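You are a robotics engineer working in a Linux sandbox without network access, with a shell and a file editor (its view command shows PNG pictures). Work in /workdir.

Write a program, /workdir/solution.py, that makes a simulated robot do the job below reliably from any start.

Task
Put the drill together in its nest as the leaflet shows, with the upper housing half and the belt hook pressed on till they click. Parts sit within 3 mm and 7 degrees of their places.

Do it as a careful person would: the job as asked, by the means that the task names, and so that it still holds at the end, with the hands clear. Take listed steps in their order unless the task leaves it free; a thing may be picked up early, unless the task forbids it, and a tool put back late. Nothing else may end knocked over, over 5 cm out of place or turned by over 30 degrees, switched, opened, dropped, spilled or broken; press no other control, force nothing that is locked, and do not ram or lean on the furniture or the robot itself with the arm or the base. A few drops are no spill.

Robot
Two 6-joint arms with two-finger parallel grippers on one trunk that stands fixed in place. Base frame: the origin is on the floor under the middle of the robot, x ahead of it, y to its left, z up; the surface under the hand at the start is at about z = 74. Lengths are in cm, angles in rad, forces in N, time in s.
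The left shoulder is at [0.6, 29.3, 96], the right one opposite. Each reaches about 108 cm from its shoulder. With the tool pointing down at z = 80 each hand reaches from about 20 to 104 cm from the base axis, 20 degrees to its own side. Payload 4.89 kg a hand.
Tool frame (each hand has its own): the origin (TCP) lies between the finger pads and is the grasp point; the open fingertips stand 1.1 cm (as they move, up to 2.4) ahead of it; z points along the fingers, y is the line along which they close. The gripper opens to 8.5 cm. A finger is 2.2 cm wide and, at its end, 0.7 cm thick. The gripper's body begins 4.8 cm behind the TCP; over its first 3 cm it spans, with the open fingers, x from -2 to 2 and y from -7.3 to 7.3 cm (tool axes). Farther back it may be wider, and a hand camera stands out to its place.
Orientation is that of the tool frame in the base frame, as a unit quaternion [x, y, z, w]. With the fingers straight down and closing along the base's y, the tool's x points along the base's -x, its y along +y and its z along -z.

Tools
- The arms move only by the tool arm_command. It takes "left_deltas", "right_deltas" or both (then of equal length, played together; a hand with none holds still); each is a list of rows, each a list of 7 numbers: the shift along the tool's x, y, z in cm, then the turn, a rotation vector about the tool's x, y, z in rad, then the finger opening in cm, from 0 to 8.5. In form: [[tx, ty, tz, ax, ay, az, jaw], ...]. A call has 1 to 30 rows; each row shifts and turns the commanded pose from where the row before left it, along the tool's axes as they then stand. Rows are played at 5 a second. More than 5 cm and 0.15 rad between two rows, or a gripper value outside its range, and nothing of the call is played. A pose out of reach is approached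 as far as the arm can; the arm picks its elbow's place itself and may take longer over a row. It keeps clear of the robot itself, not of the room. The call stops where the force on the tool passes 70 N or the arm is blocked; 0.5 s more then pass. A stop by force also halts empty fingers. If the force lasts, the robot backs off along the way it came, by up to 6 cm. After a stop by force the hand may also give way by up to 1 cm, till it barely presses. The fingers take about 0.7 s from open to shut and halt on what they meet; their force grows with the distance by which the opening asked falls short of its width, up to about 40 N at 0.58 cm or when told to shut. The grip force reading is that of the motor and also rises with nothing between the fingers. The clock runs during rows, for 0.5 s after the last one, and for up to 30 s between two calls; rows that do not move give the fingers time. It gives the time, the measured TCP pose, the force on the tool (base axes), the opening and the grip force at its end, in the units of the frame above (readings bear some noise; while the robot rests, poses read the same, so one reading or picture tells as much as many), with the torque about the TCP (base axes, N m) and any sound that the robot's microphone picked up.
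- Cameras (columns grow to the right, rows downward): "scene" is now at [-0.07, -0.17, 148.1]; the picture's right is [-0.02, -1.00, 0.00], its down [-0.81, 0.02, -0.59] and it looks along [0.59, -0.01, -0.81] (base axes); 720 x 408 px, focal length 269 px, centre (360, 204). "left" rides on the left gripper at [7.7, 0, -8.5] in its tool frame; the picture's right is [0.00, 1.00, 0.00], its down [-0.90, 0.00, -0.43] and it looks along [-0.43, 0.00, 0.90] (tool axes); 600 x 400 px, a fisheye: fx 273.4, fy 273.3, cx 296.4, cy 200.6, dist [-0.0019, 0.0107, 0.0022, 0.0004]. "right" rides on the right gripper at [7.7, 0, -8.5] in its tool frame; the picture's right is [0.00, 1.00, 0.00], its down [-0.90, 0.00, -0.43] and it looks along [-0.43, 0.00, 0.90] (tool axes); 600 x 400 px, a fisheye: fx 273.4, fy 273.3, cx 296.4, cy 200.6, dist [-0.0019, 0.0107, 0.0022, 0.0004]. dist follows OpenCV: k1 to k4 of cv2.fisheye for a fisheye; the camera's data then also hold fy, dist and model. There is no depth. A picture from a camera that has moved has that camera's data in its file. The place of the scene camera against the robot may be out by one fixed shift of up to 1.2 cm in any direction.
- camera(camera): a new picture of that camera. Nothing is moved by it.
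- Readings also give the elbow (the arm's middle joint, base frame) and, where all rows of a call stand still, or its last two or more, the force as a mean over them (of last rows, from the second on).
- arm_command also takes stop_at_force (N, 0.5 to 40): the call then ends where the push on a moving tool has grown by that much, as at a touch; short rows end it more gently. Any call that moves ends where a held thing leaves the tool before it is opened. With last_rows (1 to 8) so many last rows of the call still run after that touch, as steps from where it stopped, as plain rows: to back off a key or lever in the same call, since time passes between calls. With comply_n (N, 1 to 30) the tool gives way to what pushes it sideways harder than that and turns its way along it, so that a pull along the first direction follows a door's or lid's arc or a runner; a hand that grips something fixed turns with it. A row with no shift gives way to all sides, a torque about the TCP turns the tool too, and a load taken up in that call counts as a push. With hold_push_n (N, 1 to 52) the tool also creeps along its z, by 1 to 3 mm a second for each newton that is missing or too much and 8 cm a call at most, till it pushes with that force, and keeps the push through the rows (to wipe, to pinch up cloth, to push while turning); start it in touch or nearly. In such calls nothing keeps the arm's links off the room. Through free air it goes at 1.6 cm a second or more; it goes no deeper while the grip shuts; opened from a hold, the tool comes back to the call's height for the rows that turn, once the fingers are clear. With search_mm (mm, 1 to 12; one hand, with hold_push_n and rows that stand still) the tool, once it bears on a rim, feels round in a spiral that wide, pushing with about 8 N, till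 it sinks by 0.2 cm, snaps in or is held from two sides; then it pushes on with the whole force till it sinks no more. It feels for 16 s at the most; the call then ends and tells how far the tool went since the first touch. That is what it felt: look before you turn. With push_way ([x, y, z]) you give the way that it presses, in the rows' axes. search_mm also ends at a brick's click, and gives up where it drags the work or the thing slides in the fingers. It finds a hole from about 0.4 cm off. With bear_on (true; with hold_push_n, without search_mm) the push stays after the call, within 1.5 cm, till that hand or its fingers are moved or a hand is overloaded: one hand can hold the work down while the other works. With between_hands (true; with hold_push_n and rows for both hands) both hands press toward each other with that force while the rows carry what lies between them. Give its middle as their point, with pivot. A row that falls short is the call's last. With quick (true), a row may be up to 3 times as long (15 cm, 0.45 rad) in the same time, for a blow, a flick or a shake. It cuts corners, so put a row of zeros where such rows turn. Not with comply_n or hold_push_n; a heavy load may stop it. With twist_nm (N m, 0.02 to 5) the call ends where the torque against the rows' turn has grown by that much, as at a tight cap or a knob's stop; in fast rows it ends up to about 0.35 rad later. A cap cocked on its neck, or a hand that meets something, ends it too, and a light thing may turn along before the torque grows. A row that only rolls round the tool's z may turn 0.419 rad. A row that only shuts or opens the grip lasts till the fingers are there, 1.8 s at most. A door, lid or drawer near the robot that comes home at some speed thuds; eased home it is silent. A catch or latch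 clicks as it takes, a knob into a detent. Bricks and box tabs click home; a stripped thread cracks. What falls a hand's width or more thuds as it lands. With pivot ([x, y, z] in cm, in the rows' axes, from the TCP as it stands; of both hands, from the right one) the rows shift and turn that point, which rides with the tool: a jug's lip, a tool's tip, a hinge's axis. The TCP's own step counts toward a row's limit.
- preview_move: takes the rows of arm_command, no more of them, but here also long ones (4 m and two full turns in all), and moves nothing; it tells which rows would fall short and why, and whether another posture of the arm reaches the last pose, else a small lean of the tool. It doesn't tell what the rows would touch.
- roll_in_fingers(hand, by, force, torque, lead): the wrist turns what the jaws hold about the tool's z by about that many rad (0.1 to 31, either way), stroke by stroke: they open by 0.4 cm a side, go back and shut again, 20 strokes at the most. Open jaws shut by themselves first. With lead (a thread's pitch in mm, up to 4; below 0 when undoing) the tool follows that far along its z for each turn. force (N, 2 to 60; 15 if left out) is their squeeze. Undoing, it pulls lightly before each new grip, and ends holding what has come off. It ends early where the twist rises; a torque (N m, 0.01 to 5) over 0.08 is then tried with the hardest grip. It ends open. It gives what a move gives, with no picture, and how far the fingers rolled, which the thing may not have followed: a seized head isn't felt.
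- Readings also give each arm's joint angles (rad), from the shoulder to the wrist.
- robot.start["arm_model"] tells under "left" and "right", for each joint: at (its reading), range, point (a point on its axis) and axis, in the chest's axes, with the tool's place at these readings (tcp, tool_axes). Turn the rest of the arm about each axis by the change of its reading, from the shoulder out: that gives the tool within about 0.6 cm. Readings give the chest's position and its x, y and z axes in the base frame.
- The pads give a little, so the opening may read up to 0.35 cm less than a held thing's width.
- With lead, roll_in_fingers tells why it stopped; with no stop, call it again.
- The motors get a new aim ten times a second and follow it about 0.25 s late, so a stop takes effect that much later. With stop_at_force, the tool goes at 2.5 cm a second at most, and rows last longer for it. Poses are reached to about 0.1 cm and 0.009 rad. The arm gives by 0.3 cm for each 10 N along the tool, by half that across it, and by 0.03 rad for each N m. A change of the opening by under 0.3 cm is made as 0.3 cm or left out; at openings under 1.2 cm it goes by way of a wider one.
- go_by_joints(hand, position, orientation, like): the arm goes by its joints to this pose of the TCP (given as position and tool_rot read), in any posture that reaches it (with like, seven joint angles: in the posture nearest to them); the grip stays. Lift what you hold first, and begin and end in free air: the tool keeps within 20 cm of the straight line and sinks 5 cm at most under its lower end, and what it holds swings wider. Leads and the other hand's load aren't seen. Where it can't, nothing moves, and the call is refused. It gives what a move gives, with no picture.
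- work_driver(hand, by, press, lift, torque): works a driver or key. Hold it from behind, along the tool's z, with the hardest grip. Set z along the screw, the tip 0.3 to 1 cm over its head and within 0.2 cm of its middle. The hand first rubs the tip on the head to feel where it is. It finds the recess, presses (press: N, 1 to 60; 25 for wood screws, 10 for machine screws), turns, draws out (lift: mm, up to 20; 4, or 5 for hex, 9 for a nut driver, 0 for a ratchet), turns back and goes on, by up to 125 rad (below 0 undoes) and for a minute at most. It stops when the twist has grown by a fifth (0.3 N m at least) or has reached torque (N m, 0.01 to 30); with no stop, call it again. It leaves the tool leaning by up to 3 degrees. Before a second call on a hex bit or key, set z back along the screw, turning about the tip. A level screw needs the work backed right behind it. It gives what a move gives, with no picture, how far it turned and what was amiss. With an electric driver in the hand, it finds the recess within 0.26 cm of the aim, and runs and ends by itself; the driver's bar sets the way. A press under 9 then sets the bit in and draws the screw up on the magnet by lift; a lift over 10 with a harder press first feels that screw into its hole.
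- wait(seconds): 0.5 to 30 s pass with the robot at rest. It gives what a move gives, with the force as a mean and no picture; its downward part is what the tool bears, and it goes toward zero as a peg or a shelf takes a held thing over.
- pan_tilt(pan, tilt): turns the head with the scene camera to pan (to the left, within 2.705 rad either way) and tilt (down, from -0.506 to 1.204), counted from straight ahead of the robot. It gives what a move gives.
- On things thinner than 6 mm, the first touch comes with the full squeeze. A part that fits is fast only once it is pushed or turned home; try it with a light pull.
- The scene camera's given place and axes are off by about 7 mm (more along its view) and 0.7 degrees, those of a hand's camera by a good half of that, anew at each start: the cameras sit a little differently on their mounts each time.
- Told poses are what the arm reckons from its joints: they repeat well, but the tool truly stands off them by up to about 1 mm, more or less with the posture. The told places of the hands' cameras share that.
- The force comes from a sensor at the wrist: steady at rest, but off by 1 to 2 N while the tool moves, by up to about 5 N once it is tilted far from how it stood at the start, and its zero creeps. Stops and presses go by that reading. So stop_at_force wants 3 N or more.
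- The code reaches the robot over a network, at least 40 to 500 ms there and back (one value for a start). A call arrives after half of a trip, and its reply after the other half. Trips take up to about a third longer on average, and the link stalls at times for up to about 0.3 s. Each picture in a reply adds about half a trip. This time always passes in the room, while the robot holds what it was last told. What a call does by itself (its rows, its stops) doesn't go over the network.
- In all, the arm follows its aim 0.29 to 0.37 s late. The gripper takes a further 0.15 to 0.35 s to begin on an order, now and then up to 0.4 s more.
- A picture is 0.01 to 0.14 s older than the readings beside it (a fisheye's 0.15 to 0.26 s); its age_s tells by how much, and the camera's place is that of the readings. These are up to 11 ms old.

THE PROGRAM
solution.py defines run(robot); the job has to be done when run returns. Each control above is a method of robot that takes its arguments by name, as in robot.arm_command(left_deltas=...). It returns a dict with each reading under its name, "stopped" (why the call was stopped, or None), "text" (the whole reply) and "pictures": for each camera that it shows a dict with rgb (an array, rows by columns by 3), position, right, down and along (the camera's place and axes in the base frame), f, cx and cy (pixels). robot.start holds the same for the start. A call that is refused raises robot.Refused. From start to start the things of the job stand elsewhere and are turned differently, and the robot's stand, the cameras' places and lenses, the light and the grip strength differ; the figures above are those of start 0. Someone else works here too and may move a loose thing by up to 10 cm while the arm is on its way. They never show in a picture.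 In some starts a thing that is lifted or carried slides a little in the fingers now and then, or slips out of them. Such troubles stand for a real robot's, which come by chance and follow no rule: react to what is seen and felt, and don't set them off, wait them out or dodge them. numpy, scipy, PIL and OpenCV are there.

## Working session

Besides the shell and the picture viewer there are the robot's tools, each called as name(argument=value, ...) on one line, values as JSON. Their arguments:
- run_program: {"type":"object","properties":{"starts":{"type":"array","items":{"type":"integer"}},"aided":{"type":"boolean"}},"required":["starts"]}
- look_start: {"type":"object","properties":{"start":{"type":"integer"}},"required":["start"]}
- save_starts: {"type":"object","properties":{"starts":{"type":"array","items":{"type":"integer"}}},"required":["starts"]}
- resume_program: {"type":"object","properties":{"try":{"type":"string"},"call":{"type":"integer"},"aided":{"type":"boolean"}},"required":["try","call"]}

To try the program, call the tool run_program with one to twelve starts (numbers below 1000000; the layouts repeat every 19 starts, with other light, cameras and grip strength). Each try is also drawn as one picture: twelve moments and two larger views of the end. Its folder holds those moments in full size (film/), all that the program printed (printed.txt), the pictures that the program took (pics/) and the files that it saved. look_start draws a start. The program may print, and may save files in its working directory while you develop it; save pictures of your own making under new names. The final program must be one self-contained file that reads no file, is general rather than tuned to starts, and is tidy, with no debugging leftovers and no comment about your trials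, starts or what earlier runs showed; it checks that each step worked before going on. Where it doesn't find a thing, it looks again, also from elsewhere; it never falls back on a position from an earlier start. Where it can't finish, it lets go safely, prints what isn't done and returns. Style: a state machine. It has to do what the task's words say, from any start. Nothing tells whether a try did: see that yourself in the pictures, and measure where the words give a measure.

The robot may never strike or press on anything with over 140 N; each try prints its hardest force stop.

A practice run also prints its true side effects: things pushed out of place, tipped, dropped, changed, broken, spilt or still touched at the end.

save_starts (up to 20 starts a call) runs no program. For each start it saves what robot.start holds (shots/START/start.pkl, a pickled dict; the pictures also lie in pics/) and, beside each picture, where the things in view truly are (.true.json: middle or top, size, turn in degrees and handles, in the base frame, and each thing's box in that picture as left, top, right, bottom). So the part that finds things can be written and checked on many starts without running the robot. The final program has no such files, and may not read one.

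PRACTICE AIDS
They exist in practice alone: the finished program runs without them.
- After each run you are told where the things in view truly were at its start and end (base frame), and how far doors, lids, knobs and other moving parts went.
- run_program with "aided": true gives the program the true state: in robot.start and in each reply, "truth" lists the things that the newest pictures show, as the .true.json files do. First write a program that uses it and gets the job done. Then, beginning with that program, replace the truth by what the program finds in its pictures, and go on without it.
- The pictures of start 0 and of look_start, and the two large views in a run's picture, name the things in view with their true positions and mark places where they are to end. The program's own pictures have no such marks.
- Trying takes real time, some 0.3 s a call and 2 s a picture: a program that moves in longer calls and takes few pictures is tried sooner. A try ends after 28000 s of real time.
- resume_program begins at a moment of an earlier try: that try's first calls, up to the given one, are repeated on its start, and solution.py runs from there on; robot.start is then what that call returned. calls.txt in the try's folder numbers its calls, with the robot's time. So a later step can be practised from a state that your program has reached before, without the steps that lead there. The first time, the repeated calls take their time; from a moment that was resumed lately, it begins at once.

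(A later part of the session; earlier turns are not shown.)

```bash
cd /workdir; ls; ls runs | tail -20; wc -l src/*.py; grep -n "gear\|selector" runs/036_start203/trace.txt | cut -c1-200 | tail -40
```

```text
dev
pics
runs
shots
solution.py
src
start0
v
033_start14
033_start33
033_start52
033_start71
033_start90
034_start109
034_start44
034_start49
034_start50
034_start71
035_start60
035_start61
035_start62
035_start65
035_start72
036_start200
036_start201
036_start202
036_start203
036_start204
   329 src/a_geometry.py
   208 src/b_models.py
   250 src/c_vision.py
   278 src/d_search.py
   202 src/e_arms.py
   242 src/f_parts.py
   180 src/g_plans.py
   380 src/h_work.py
   277 src/i_job.py
  2346 total
5: 18 survey gear quality=0.83 merits=[3.22] | e-t[ 0.19 -0.07 -0.04] t0
110:295 choose gear
111:299 measure gear quality=0.93 edges=0.58 share=1.00 | e-t[-0.03 -0.07 -0.05] t0
112:301 relook gear distance=0.09 angle=0.43 quality=1.05 share=1.00 | e-t[-0.02  0.02 -0.05] t0
113:306 grasp gear miss=[-0.04  0.01  0.  ] width=2.41 want=2.35 force=37.20
114:310 in hand gear moved=[-0.   -0.    0.28] turned=[-0. -0.  0.] quality=0.68 | e-t[ 0.02 -0.03 -0.09] t0
116:313 entry gear miss=[ 0.01  0.   -0.01]
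117:314 touch gear left=0.28 stopped=True force=[-0.2  1.5  0.8]
120:315 search gear off=[-0.15 -0.08 -0.16] | right joints allow a turn about the tool's z of: [2.618, -3.316] the right tool went since the first touch: [-0.2, -0.18, -0.4] stopped in row 2 (right ha
121:323 seat gear off=[-0.04  0.24 -0.44] angle=9.93 q=0.20 q2=0.56 | e-t[ 0.18 -0.1  -0.34] t18
122:## gear selector: not in place yet
123:323 choose gear
124:327 measure gear quality=0.32 edges=0.23 share=1.00 | e-t[-0.11  0.13  0.08] t18
125:327 choose gear
126:336 measure gear quality=0.03 edges=0.07 share=0.37 | e-t[-16.28   5.35  -3.22] t18
127:340 measure gear quality=0.13 edges=0.09 share=0.51 | e-t[-16.77   5.53  -2.68] t18
128:345 measure gear quality=0.49 edges=0.37 share=0.77 | e-t[ 0.21 -0.23 -0.49] t18
129:345 choose gear
130:349 measure gear quality=0.50 edges=0.45 share=0.87 | e-t[ 0.02 -0.08  0.04] t18
131:351 relook gear distance=0.03 angle=0.08 quality=0.68 share=0.62 | e-t[-0.01 -0.09  0.04] t18
132:358 grasp gear miss=[-0.07 -0.03 -0.03] width=2.41 want=2.35 force=35.90
133:362 in hand gear moved=[ 0.03 -0.    0.1 ] turned=[-0. -0.  0.] quality=0.58 | e-t[ 0.03 -0.08 -0.01] t8
135:367 entry gear miss=[0.01 0.01 0.04]
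136:368 touch gear left=0.86 stopped=True force=[ 1.   0.8 -0.5]
139:369 search gear off=[-0.08  0.25  0.04] | right joints allow a turn about the tool's z of: [2.618, -3.316] the right tool went since the first touch: [-0.09, 0.16, -0.8] stopped in row 2 (right ha
140:377 seat gear off=[-0.   -0.09  0.07] angle=0.70 q=0.30 q2=0.30 | e-t[ 0.17 -0.2   0.08] t8
141:## gear selector: in place
161:413 seat gear off=[-0.06 -0.13  0.  ] angle=0.24 q=0.43 q2=0.43 | e-t[-0.11 -0.05  0.01] t9
```

```bash
cd /workdir; cat src/f_parts.py
```

```text
# ----------------------------------------------------------------------------
# The parts, and what is known of the table.
# ----------------------------------------------------------------------------

SAME = np.eye(4)
HOUSING_IN_NEST = shift(-0.835, 0.465, 4.8)


class Handle:
    """A box within a part, by whose opposite faces it can be taken. axes names the
    directions in which the fingers may close, and final those that do for putting it in;
    cost tells how poor a hold it gives."""

    def __init__(self, xs, ys, zs, axes, final="", yaw=0.0, cost=0.0):
        self.pose = shift(*np.mean([xs, ys, zs], axis=1)) @ turn("z", yaw)
        self.half = np.ptp([xs, ys, zs], axis=1) / 2
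        self.axes, self.final, self.cost = axes, final, cost


class Part(Body):
    """A part of the drill. Its axes are those of the housing once it is put in.
    goal: its place in the housing; travel: how far it goes down into that place;
    rests: other ways in which it can lie; twins: half turns that leave it the same;
    proud: how far it stands above its place until it is pressed home, at its press_spot;
    drop: how far above its place it is let go, as the fingers meet the rim;
    stance: how it is best stood upright on the table."""

    def __init__(self, name, shape, goal=(0, 0, 0), travel=0.0, handles=(), rests=(), twins="",
                 proud=0.0, press_spot=None, drop=0.0, stance=SAME):
        super().__init__(shape, SAME, name=name)
        self.goal, self.travel, self.handles = shift(*goal), travel, handles
        self.proud, self.press_spot, self.drop, self.stance = proud, press_spot, drop, stance
        self.rests = [SAME, *rests]
        self.twins = [SAME, *(turn(axis, 180) for axis in twins)]
        self.found = self.seated = self.clicked = False
        self.last_seen = None
        self.tries = self.searches = 0

    def lost(self, place):
        self.found, self.seated, self.last_seen = False, False, place

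    @property
    def small(self):
        return self.shape.radius < 5

    def off_from(self, pose, other):
        """The distance and the angle between two poses of this part."""
        return min((apart(pose @ twin, other) for twin in self.twins), key=lambda off: off[1])

    def lies_at(self, pose):
        """Take a measured pose. The drive unit is round, so its roll is left out."""
        if self.name == "drive unit":
            across = unit(np.cross(UP, pose[:3, 0]))
            pose = pose_of(pose[:3, 3], np.c_[pose[:3, 0], across, np.cross(pose[:3, 0], across)])
        self.pose, self.found = pose, True
        self.pose = shift(z=max(0.0, TABLE - self.lowest())) @ pose


def drill_parts():
    """The parts in the order of the leaflet."""
    sides = [turn("x", 90), turn("y", 90)]
    grip = about(2.13, -1.31), about(0.9, -1.63)
    return [
        Part("lower housing half", lower_half_shape(), (0, 0, 0), 4.0,
             [Handle(*grip, (-0.9, 0), "x", "x", yaw=-13)]),
        Part("drive unit", drive_shape(), (5.45, 6.86, -0.05), 2.6,
             [Handle(about(1.1, x), about(radius), (-0.6, 0.0), "y", final, cost=0.9 * (abs(x) - 2))
              for x, radius, final in ((-2, 2.25, "y"), (-3, 2.25, "y"), (-4.2, 2.25, ""), (4.6, 2.1, ""))],
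             drop=1.0, stance=turn("y", -2.8)),
        Part("speed trigger", trigger_shape(), (0.445, 1.64, 0), 1.0,
             [Handle((-2.25, -0.22), about(1.32), about(0.93), "yz", "y"),
              Handle((-2.25, 2.2), (-0.66, 1.05), about(0.45), "x")],
             [turn("x", 90), turn("x", -90), turn("x", 180), turn("y", -90)]),
        Part("motor controller", controller_shape(), (-1.635, -2.76, 0.07), 1.0,
             [Handle(about(1.0), about(1.7), about(0.88), "xyz", "x")], sides + [turn("x", 180)], "z"),
        Part("terminal block", terminal_shape(), (-0.575, -8.755, 0), 1.4,
             [Handle(about(1.76), about(0.63), about(1.37), "xyz", "y")], sides, "xyz"),
        Part("lamp module", lamp_shape(), (2.915, -8.45, 0), 1.0,
             [Handle(about(0.53), about(0.675), about(0.92), "xyz", "y")], sides, "xyz"),
        Part("gear selector", selector_shape(), (1.845, 9.86, 0), 0.9,
             [Handle(about(1.175), (-0.45, 0), about(0.85), "xz", "x"),
              Handle(about(0.56), about(0.45), about(0.28), "y")],
             sides + [turn("x", -90), turn("x", -130)], "y", stance=turn("x", -3)),
        Part("reversing bar", bar_shape(), (-0.385, 3.93, 0), 2.8,
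             [Handle(about(0.49), about(0.29), (1.0, 2.74), "xy", "x"),
              Handle(about(0.49), about(0.29), (-2.74, -1.0), "xy", "x")], sides, "xyz"),
        Part("upper housing half", upper_half_shape(), (0, 0, 0), 2.9,
             [Handle(*grip, (0, 1.1), "x", "x", yaw=-13)], proud=0.3, press_spot=(-1.1, -0.4, 2.3)),
        Part("belt hook", hook_shape(), (0.04, -6.79, 4.7), 0.6,
             [Handle(about(0.84), (-2.86, -1.38), (-0.7, 0.6), "xz", "x"),
              Handle(about(0.7), about(2.86), about(0.3), "y")],
             [turn("y", 90), turn("y", -90), turn("x", 180)], proud=0.18, press_spot=(0, -2.12, 0.6))]


def lying(shape, rest, floor):
    """The pose of a shape that lies on a floor with its middle over the origin."""
    pose = rest @ shift(*-shape.middle)
    return shift(z=floor - carry(pose, shape.corners)[:, 2].min()) @ pose


def guesses_near(shape, rests, place, floor, spread, yaws=(-180, 180)):
    """Poses on a grid around a place, in each rest and turned every way."""
    step = 1.5 * coarseness(shape)
    offsets = step * np.arange(-np.ceil(spread / step), np.ceil(spread / step) + 1)
    turns = np.arange(*yaws, np.degrees(2 * step / np.linalg.norm(shape.high - shape.low)))
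    poses = np.array([turn("z", a) @ lying(shape, rest, floor) for rest in rests for a in turns])
    places = np.array([shift(place[0] + x, place[1] + y) for x in offsets for y in offsets
                       if np.hypot(x, y) < spread + step / 2])
    return (places[:, None] @ poses).reshape(-1, 4, 4)


class Scene:
    """The fixtures, the leaflet and the parts, as far as they have been seen."""

    def __init__(self):
        self.fixture = Part("nest", fixture_shape())
        self.leaflet = Part("leaflet", leaflet_shape())
        self.parts = drill_parts()
        self.lower, *self.inner, self.upper, self.hook = self.parts

    def goal_of(self, part):
        housing = self.fixture.pose @ HOUSING_IN_NEST if part is self.lower else self.lower.pose
        return housing @ part.goal

    def at_goal(self, part):
        distance, angle = part.off_from(part.pose, self.goal_of(part))
        return distance < 0.29 + part.proud and angle < 6

    def bodies(self, *but):
        return [b for b in (self.fixture, self.leaflet, *self.parts) if b.found and b not in but]

    def loose(self, *but):
        return [p for p in self.parts if p.found and not p.seated and p not in but]

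    def floor_at(self, part, place):
        """The height of the table, the plate or the housing under a place."""
        if self.lower.found and part is not self.lower and part.small:
            x, y, z = carry(inverse(self.lower.pose), place)
            if self.lower.shape.gap_to(np.array([(x, y, -0.5)]), 2) < (1 if z > -2 else 0):
                return self.lower.position[2] - 0.6
        local = carry(inverse(self.fixture.pose), place)
        for xs, ys, top, _ in PLATES:
            if xs[0] < local[0] < xs[1] and ys[0] < local[1] < ys[1]:
                return TABLE + top + CHAMFER
        return TABLE

    def least_quality(self, part, place):
        """How well close views have to agree with a part at a place. It shows
        poorly on the housing, and a white one on the trays."""
        height = self.floor_at(part, place) - TABLE
        if place[2] > TABLE + 4 or ("white" in part.shape.colours and 0 < height < NEST_PLATE):
            return 0.33
        return 0.5 if part.small else 0.42

    @staticmethod
    def showing(backdrops, place, count):
        """The backdrops of the views that show a place best."""
        points = place + np.vstack([np.eye(3), -np.eye(3)[:2]])

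        def worth(backdrop):
            view = backdrop.view
            distances = np.linalg.norm(points - view.eye, axis=1)
            ranges = view.sample(backdrop.ranges * backdrop.plain, view.pixels(points), cv2.INTER_NEAREST)
            return ((ranges > distances - 0.5) / distances).mean()
        return [b for b in sorted(backdrops, key=worth, reverse=True)[:count] if worth(b) > 0]

    def match_at(self, part, place, spread, backdrops):
        """The best match of a part that lies about a place. Lying flat counts as
        likelier than leaning on something."""
        shape, others = part.shape, self.bodies(part)
        guesses = guesses_near(shape, part.rests, place, self.floor_at(part, place), spread)
        if part.found:
            guesses = np.concatenate([guesses, [part.pose]])
        leaning = locate(shape, guesses, backdrops, others, leeway(9, 0.5, 10, 90))
        place = carry(leaning.pose, shape.middle)
        floor = self.floor_at(part, place)
        if not part.small or floor > TABLE + 1:
            return leaning
        flat = locate(shape, guesses_near(shape, part.rests, place, floor, 0.5), backdrops, others,
                      leeway(9, 0.12, 0.3, 90))
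        alike = part.off_from(flat.pose, leaning.pose)[1] < 25
        if flat.merit < leaning.merit - 0.1 * abs(leaning.merit) * alike:
            return leaning
        flat.pose = shift(z=floor - Body(shape, flat.pose).lowest()) @ flat.pose
        return flat

    def backdrops(self, part, views, wary=False):
        return [Backdrop(view, self.bodies(part) + view.loads, wary) for view in views]

    def search(self, part, views):
        """Matches of a part anywhere in the views, the best first."""
        backdrops = self.backdrops(part, views, wary=True)
        size = part.shape.high - part.shape.low
        plane = shift(z=min(size.min() / 2, 2) + 0.6) @ self.fixture.pose
        places = likely_places(part.shape, backdrops, plane, 10 if part.small else 3)
        if part.last_seen is not None:
            floor = self.floor_at(part, part.last_seen)
            if floor > TABLE + 1:
                places += likely_places(part.shape, backdrops, shift(z=floor - TABLE - 0.6) @ plane, 4)
        matches = [self.match_at(part, place, 0.4 + 0.17 * size.max(), best)
                   for place in places if (best := self.showing(backdrops, place, 3))]
        return sorted((m for m in matches if min(m.quality, m.edges, m.share) > 0.15),
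                      key=lambda match: -match.merit * match.edges)

    def review(self, views, *but):
        """Give up for lost the loose parts that the views do not show where they were."""
        for part in self.loose(*but):
            near = [view for view in views if np.linalg.norm(view.eye - part.middle) < 32]
            if near:
                match = self.match_of(part, part.pose, near)
                if match.share > 0.5 and match.quality < 0:
                    part.lost(part.middle)

    def find_fixture(self, views):
        guesses = guesses_near(self.fixture.shape, [SAME], (68, -10), TABLE, 42)
        return locate(self.fixture.shape, guesses, [Backdrop(view, []) for view in views], [],
                      leeway(9, 0.3, 0.3, 90))

    def find_leaflet(self, views):
        """The leaflet stands behind the nest and faces it."""
        guesses = guesses_near(self.leaflet.shape, [SAME], (0, 29), 0, 24, (-40, 40))
        backdrops = [Backdrop(view, [self.fixture]) for view in views]
        return locate(self.leaflet.shape, self.fixture.pose @ guesses, backdrops, [self.fixture],
                      leeway(9, 0.1, 0.1, 90))

    def refit(self, part, views):
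        """The pose in which the views show a part that can hardly have moved."""
        evidence = [Evidence(backdrop, part.shape, part.middle, part.shape.radius + 1)
                    for backdrop in self.backdrops(part, views)]
        poses = []
        for x, y in itertools.product((0, 0.22, -0.22), repeat=2):
            seen = Body(part.shape, shift(x, y) @ part.pose)
            fit(views, [seen], [leeway(0.2, 0.001, 0.01, 0.5)], (5, 4, 3, 2, 1.5),
                self.bodies(part) + views[-1].loads, priors=[part.pose])
            poses.append(seen.pose)
        return max(poses, key=lambda pose: Match(pose, evidence).merit)

    def match_of(self, part, pose, views):
        """How well the views agree with a part at a pose."""
        middle = carry(pose, part.shape.middle)
        return Match(pose, [Evidence(backdrop, part.shape, middle, part.shape.radius + 1)
                            for backdrop in self.backdrops(part, views)])
```

```bash
cd /workdir; cat src/h_work.py
```

```text
# ----------------------------------------------------------------------------
# What the robot can do: look, take, put down and press.
# ----------------------------------------------------------------------------

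# Where the hands look from, in the frame of the nest: x, y and the turn of the tool.
SURVEY = {"right": [(14, 7, 60), (38, 7, 10), (36, -15, -20), (10, -15, 0)],
          "left": [(-10, -15, 0), (-34, -15, 20), (-36, 7, -10), (-10, 5, -60)]}


def pointing_down(place, height, yaw):
    return shift(place[0], place[1], height) @ turn("z", yaw) @ DOWN


class Slip:
    """What a view tells of how a load has slid down or swung between the fingers. Where
    the camera looks along the way down, only a shift across its sight shows."""

    def __init__(self, load, grip, view):
        self.view, self.shape = view, load.shape
        self.evidence = Evidence(Backdrop(view, []), load.shape, carry(view.tool, load.middle), load.shape.radius + 2)
        self.pinch = shift(*carry(inverse(grip.pose), grip.pinch))
        down = -view.tool[2, :3] * (1, 0, 1)
        across = np.cross((0, 1, 0), unit((self.pinch - inverse(TOOL_IN_CAMERA))[:3, 3]))
        self.way = down if abs(down @ across) > 0.35 else across
        depth = 2 * (finger_reach(grip.width) - self.pinch[2, 3])
        self.slides, self.swings = np.array(list(itertools.product(
            np.arange(-0.4, depth + 0.2, 0.05), range(-60, 61, 2)))).T
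        self.guesses = np.array([shift(*slide * self.way) @ self.about_pinch("y", swing)
                                 for slide, swing in zip(self.slides, self.swings)]) @ load.pose

    def about_pinch(self, axis, degrees):
        return self.pinch @ turn(axis, degrees) @ inverse(self.pinch)

    def agreement(self, pose):
        _, _, edges, length, _ = self.evidence.exactly(self.view.tool @ pose)
        return edges / (length + 1)

    def rough_agreement(self, poses):
        _, _, edges, length, _ = self.evidence.roughly(self.view.tool @ poses, 0.05)
        return edges / (length + 1)

    def fitted(self, pose, freedom, reaches):
        body = Body(self.shape, pose, held=True)
        fit([self.view], [body], [freedom], reaches)
        return body.pose

    def plain(self):
        """The likeliest pose that is still square to the pads."""
        small, way = self.shape.radius < 5, abs(self.way)
        best = np.argmax(self.rough_agreement(self.guesses) - 0.2 * small * (self.swings != 0)
                         - 0.03 * np.hypot(self.slides / 0.3, self.swings / 5) ** 0.7)
        freedom = np.r_[0.03 + 0.1 * way, np.radians([0.5, 1.5, 0.5])]
        if small:
            freedom = np.r_[0.005 + 0.1 * way, np.radians([0.2, 1.5 if self.swings[best] else 0.1, 0.2])]
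        return self.fitted(self.guesses[best], freedom, (3, 2, 1.5))

    def twisted(self):
        """Likely poses of a rounded load, which can twist as it slides."""
        stacks = [self.about_pinch("z", twist) @ self.guesses[::2] for twist in range(-6, 7)]
        merits = np.concatenate([self.rough_agreement(stack) for stack in stacks])
        poses = best_distinct(self.shape, np.concatenate(stacks), merits, 6, 0.5)
        for reaches in ((6, 5, 4, 3, 2), (4, 3, 2, 1.5)):
            poses = [self.fitted(pose, leeway(0.1, 0.1, 1.5, 1.5), reaches) for pose in poses]
        return poses


class Worker:
    """The two arms, and the scene that they see and change."""

    def __init__(self, robot):
        readings = dict(robot.start)
        self.robot, self.scene = robot, Scene()
        self.arms = [Arm(robot, name, readings) for name in ("left", "right")]
        self.planner = Planner(self.scene, self.arms)
        self.first_views = [arm.view_of(robot.start["pictures"][arm.name]) for arm in self.arms]

    # Moving about

    def park(self, arm):
        place = pointing_down((35, 58 * arm.side), 103, 0)
        if apart(arm.pose, place)[0] > 2:
            arm.travel(place, self.scene.bodies())

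    def use(self, arm):
        """Make room for one arm."""
        for other in self.arms:
            if other is not arm:
                self.park(other)

    def within_reach(self, arm, pose, obstacles):
        """The pose, drawn back towards the arm as far as it has to be."""
        back = -turn("z", arm.posture(pose).pan)[:3, 0]
        for distance in (0, 3, 6, 9, 13, 18):
            nearer = shift(*back * distance) @ pose
            if arm.can_be_at(nearer, obstacles, 1.2):
                return nearer
        return None

    def look_from(self, arm, pose):
        self.use(arm)
        arm.travel(pose, self.scene.bodies())
        return arm.look()

    # Looking

    def look_about(self, arm, poses):
        """Pictures from those of the poses that the arm can get to, or near to."""
        self.use(arm)
        if arm.jaw < OPEN:
            arm.set_jaw(OPEN)
        views = []
        for pose in poses:
            pose = self.within_reach(arm, pose, self.scene.bodies())
            if pose is not None and arm.route_to(pose, self.scene.bodies()):
                views.append(self.look_from(arm, pose))
        return views

    def look_over_bench(self, arm, height=20.0, yaw=0.0):
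        """Pictures of this arm's side of the bench."""
        return self.look_about(arm, [
            pointing_down(carry(self.scene.fixture.pose, (x, y, 0)), TABLE + height, angle + yaw)
            for x, y, angle in SURVEY[arm.name]])

    def calibrate(self, arm, views):
        """Find how a camera sits from the fixtures and the fingers; gives the fixtures' pose."""
        fixture = Body(self.scene.fixture.shape, self.scene.fixture.pose)
        fixture.pose[2, 3] = TABLE
        fit(views, [fixture], [leeway(1.5, 0.02, 0.05, 1.5)], (12, 12, 10, 8, 6, 4, 3, 2, 2), mounts=[arm.mount])
        fingers = Body(pads_shape(views[-1].opening), SAME, held=True, name="fingers")
        fit(views, [fixture, fingers], [leeway(0.5, 0.15, 0.1, 0.5), leeway(0.03, 0.02, 0.02, 0.02)],
            (5, 4, 3, 2, 2, 1.5, 1.5), mounts=[arm.mount])
        return fixture.pose

    def viewpoints(self, arm, part):
        """Two poses of the tool from which a part shows well, and from different sides."""
        pose, obstacles = part.pose, self.scene.bodies(part)
        top = carry(pose, part.shape.corners)[:, 2].max()
        height = max(CRUISE + 1.3, top + (5 if part.small else 9))
        upturned, _ = part.shape.skin_seen(carry(inverse(pose), part.middle + 30 * UP))
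        points = carry(pose, part.shape.skin[upturned[::3]])
        options = []
        for yaw in range(10 * (part.tries % 3) - 190, 170, 30):
            tool = self.within_reach(arm, pointing_down(part.middle, height, yaw), obstacles + [part])
            if tool is not None:
                eye = (tool @ inverse(TOOL_IN_CAMERA))[:3, 3]
                shown = np.ones(len(points), bool)
                for other in obstacles:
                    back = inverse(other.pose)
                    shown &= ~other.shape.hides(carry(back, points), carry(back, eye))
                options.append((shown.mean() + 2 * arm.ease(tool) - 0.03 * np.linalg.norm(eye - part.middle),
                                unit(eye - part.middle), tool))
        if len(options) < 2:
            return []
        pair = max(itertools.combinations(options, 2),
                   key=lambda p: p[0][0] + p[1][0] + 1.5 * min(np.linalg.norm(p[0][1] - p[1][1]), 0.75))
        return sorted((option[2] for option in pair), key=lambda tool: apart(tool, arm.pose)[1])

    def look_round(self, place):
        """Two pictures of the surroundings of a place."""
        arm = self.nearest_arm(place)
        pan = arm.posture(pointing_down(place, TABLE + 16, 0)).pan
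        return self.look_about(arm, [pointing_down(place, TABLE + 16, pan + yaw) for yaw in (-60, 60)])

    def look_closely(self, first, part):
        """Close pictures of a part, by the other hand if the first cannot get there."""
        for arm in sorted(self.arms, key=lambda arm: arm is not first):
            if views := self.look_about(arm, self.viewpoints(arm, part)):
                return views
        return []

    def measure(self, part, views):
        """Take a part's pose from close views of it; tells whether they show it."""
        if not views:
            return False
        scene = self.scene
        match = scene.match_at(part, part.middle, 0.8, scene.backdrops(part, views))
        note("measure", part, match.pose, quality=match.quality, edges=match.edges, share=match.share, views=views)
        least = scene.least_quality(part, carry(match.pose, part.shape.middle))
        if match.quality < (least if match.edges > 0.22 else 0.6) or match.share < 0.35:
            return False
        part.lies_at(match.pose)
        return True

    def nearest_arm(self, place):
        return max(self.arms, key=lambda arm: arm.side * place[1])

    # Taking

    def still_there(self, plan):
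        """Go above a part and look at it once more."""
        arm, part = plan.arm, plan.part
        before = part.pose @ plan.grip.pose @ shift(z=-APPROACH)
        view = self.look_from(arm, shift(z=arm.lift_needed(before, CRUISE)) @ before)
        self.scene.review([view], part)
        seen = Body(part.shape, part.pose)
        fit([view], [seen], [leeway(0.3, 0.01, 0.1, 4)], (6, 4, 3, 2, 1.5), self.scene.bodies(part))
        distance, angle = apart(seen.pose, part.pose)
        match = self.scene.match_of(part, seen.pose, [view])
        note("relook", part, seen.pose, distance=distance, angle=angle, quality=match.quality, share=match.share)
        if match.share < 0.25:
            return True
        if match.quality < 0.6 * self.scene.least_quality(part, part.middle) or distance > 0.35 or angle > 6:
            return False
        part.lies_at(seen.pose)
        return True

    def grasp(self, plan):
        """Go down to a part, close the fingers on it and lift it. A low part that is
        only to be set aside is taken right down at the table."""
        arm, part, grip = plan.arm, plan.part, plan.grip
        room = carry(part.pose, grip.tips)[:, 2].min() - part.lowest()
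        tool = shift(z=0.03 - room if 0 < room < 0.3 and part.small and not plan.final else 0) @ part.pose @ grip.pose
        before = tool @ shift(z=-APPROACH)
        arm.set_jaw(plan.opening)
        if arm.move(before, stride=1.0, stop_at_force=10):
            raise Setback(f"the hand met something above the {part.name}")
        arm.settle(before)
        arm.move(tool @ inverse(before) @ arm.pose, stride=0.45, stop_at_force=6)
        if apart(arm.pose, tool)[0] > 0.3:
            raise Setback(f"the fingers did not get down to the {part.name}")
        held = inverse(arm.pose) @ part.pose
        arm.set_jaw(grip.width - 0.9)
        note("grasp", part, part.pose, miss=(inverse(tool) @ arm.pose)[:3, 3], width=arm.width, want=grip.width, force=arm.reading("grasp_force"))
        if not self.holds(plan):
            raise Setback(f"the fingers did not close on the {part.name}")
        arm.load = Body(part.shape, between_pads(held, grip), held=True)
        part.lost(part.middle)
        if (arm.move(shift(z=3) @ arm.pose, stride=0.8, rest=0)
                or arm.move(shift(z=arm.lift_needed(arm.pose, CRUISE)) @ arm.pose, stride=2.0)):
            raise Setback(f"the {part.name} did not come up")

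    @staticmethod
    def holds(plan):
        return -0.5 < plan.arm.width - plan.grip.width < 0.25 and plan.arm.reading("grasp_force") > 8

    def measure_load(self, plan, view):
        """See how the part sits in the fingers."""
        load, part = plan.arm.load, plan.part
        if not self.holds(plan):
            raise Setback(f"the {part.name} has slipped out")
        slip = Slip(load, plan.grip, view)
        pose, twists = slip.plain(), part in (self.scene.lower, self.scene.upper)
        if twists:
            pose = max([pose, *slip.twisted()], key=lambda p: slip.agreement(p) + 0.06 * (p is pose))
        note("in hand", part, view.tool @ pose, moved=(pose - load.pose)[:3, 3], turned=np.degrees(step_between(load.pose, pose)[3:]).round(1), quality=slip.agreement(pose), views=[view])
        if slip.agreement(pose) < (0.4 if twists else 0.15):
            raise Setback(f"the {part.name} sits in the fingers in a way that cannot be made out")
        load.pose = pose

    # Putting

    def lower_onto(self, plan, height):
        """Bring the load to a height over its target, then down till it touches.
        Gives how far short of the target it stays."""
        arm = plan.arm
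        entry = shift(z=height) @ plan.tool_at_target()
        if arm.move(entry, stride=0.6, stop_at_force=8):
            return plan.height_left()
        arm.settle(entry)
        note("entry", plan.part, arm.pose @ arm.load.pose, miss=step_between(entry, arm.pose)[:3], save=True)
        beyond = 0.35 if plan.final and plan.part.drop else 0.6
        arm.move(shift(z=-height - beyond) @ arm.pose, stride=0.2, stop_at_force=6)
        note("touch", plan.part, arm.pose @ arm.load.pose, left=plan.height_left(), stopped=bool(arm.readings["stopped"]), force=arm.force)
        return plan.height_left()

    def let_go(self, plan):
        arm = plan.arm
        plan.part.lies_at(arm.pose @ arm.load.pose)
        arm.load = None
        arm.set_jaw(plan.grip.width + LET_GO)
        self.withdraw(arm)
        arm.set_jaw(OPEN)

    @staticmethod
    def withdraw(arm):
        """Back out along the fingers, then rise."""
        back = arm.pose @ shift(z=-APPROACH)
        arm.move(back, stride=0.7, rest=0)
        arm.move(shift(z=max(3.0, arm.lift_needed(back, CRUISE))) @ back, stride=2.0)

    def aim(self, plan):
        """Carry the load over its place, and measure both from there. A housing half
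        hides its place, so that is first seen with the hand turned aside."""
        arm, part, scene = plan.arm, plan.part, self.scene
        base = scene.fixture if part is scene.lower else scene.upper if part is scene.hook else scene.lower
        hover = shift(z=part.travel + 2) @ plan.tool_at_target()
        asides = [shift(*hover[:3, 3] + 3 * UP) @ turn("z", yaw) @ pose_of(rotation=hover[:3, :3])
                  for yaw in (55, -55) if part is scene.upper]
        asides = [pose for pose in asides if arm.can_be_at(pose, scene.bodies(), 1.2)
                  and abs(arm.posture(pose).roll - arm.posture(hover).roll) < 90]
        asides.sort(key=lambda pose: apart(pose, arm.pose)[1])
        views = [self.look_from(arm, pose) for pose in asides[:1] + [hover]]
        self.measure_load(plan, views[-1])
        seen = scene.refit(base, views)
        note("base", base, seen, moved=step_between(base.pose, seen)[:3], views=views)
        plan.target = seen @ inverse(base.pose) @ plan.aim
        return views

    def make_sure_of_room(self, plan, views):
        """Check that nothing has come to lie where the load and the hand have to go."""
        scene, arm = self.scene, plan.arm
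        scene.review(views)
        for part in scene.parts:
            if not part.found and part is not plan.part:
                for match in scene.search(part, views)[:1]:
                    if match.quality > 0.55 and match.share > 0.5:
                        part.lies_at(match.pose)
        if (any(gap(Body(plan.part.shape, plan.target), other, 0.3) < 0.3 for other in scene.loose())
                or not self.planner.can_put(arm, plan.tool_at_target(), plan.grip, scene.bodies(), -0.15)):
            raise Setback(f"there is no room to put the {plan.part.name} down")

    def feel_in(self, plan):
        """Feel round for the pocket with the load."""
        plan.arm.push(8, rows=2, search_mm=4)
        note("search", plan.part, plan.arm.pose @ plan.arm.load.pose, off=step_between(plan.target, plan.arm.pose @ plan.arm.load.pose)[:3], text=True)

    # Pressing

    @staticmethod
    def push_home(arm):
        """Push harder and harder till there is a click."""
        for force in (14, 25, 35):
            if not arm.clicked:
                arm.push(force, rows=10)
        return arm.clicked

    def push_with_fingertips(self, arm, part):
        """Press on a part from above with the fingers shut; tells whether it clicked."""
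        spot = carry(part.pose, part.press_spot)
        self.use(arm)
        arm.set_jaw(0)
        tools = [pointing_down(spot, spot[2] + finger_reach(0) + 1, heading(part.pose[:3, 0]) + yaw)
                 for yaw in (90, -90)]
        tool = max(tools, key=arm.ease)
        arm.travel(shift(z=2) @ tool, self.scene.bodies())
        arm.clicked = False
        arm.move(tool)
        arm.settle(tool)
        touched = arm.move(shift(z=-2) @ arm.pose, stride=0.2, stop_at_force=6)
        clicked = bool(touched) and self.push_home(arm)
        self.withdraw(arm)
        return clicked

    # Checking

    def sits_right(self, part, views):
        """Measure a part at its place; tells whether it sits as it should."""
        if not views:
            raise Setback(f"neither hand can get a look at the {part.name}")
        scene = self.scene
        if part is not scene.lower and gap(scene.upper, scene.lower, 1) >= 1:
            scene.lower.pose = scene.refit(scene.lower, views)
        goal = min((scene.goal_of(part) @ twin for twin in part.twins), key=lambda pose: apart(pose, part.pose)[1])
        near = Body(part.shape, goal)
        fit(views, [near], [leeway(0.15, 0.1, 2, 2)], (4, 3, 2, 2, 1.5), scene.bodies(part))
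        match = scene.match_of(part, near.pose, views)
        first = match.quality  # dev
        if match.quality < 0.6:
            guesses = np.array([shift(x, y, z) @ goal for x in (-0.3, 0, 0.3) for y in (-0.3, 0, 0.3)
                                for z in (0, 0.4, 0.8)])
            backdrops = scene.backdrops(part, views)
            others = [locate(part.shape, guesses, backdrops, scene.bodies(part), leeway(0.5, 0.5, 8, 8))]
            others += [scene.match_at(part, near.middle, 0.5, backdrops)] if part.small else []
            other = max(others, key=lambda other: other.quality)
            if other.quality > match.quality + 0.18 and other.edges > match.edges + 0.13:
                match = other
        part.lies_at(match.pose)
        distance, angle = part.off_from(part.pose, goal)  # dev
        note("seat", part, part.pose, off=(inverse(scene.goal_of(part)) @ part.pose)[:3, 3], angle=angle, q=first, q2=match.quality, views=views)
        if match.quality < 0.2:
            part.lost(part.middle)
        return part.found and scene.at_goal(part)


def between_pads(held, grip):
    """A part's pose in the tool once the pads have centred it and turned it square."""
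    pinched = pose_of(grip.pinch, grip.pose[:3, :3])
    miss = held @ pinched
    square = spin(np.cross(miss[:3, 1], (0, 1, 0))) @ miss[:3, :3]
    return pose_of(miss[:3, 3] * (1, 0, 1), square) @ inverse(pinched)
```

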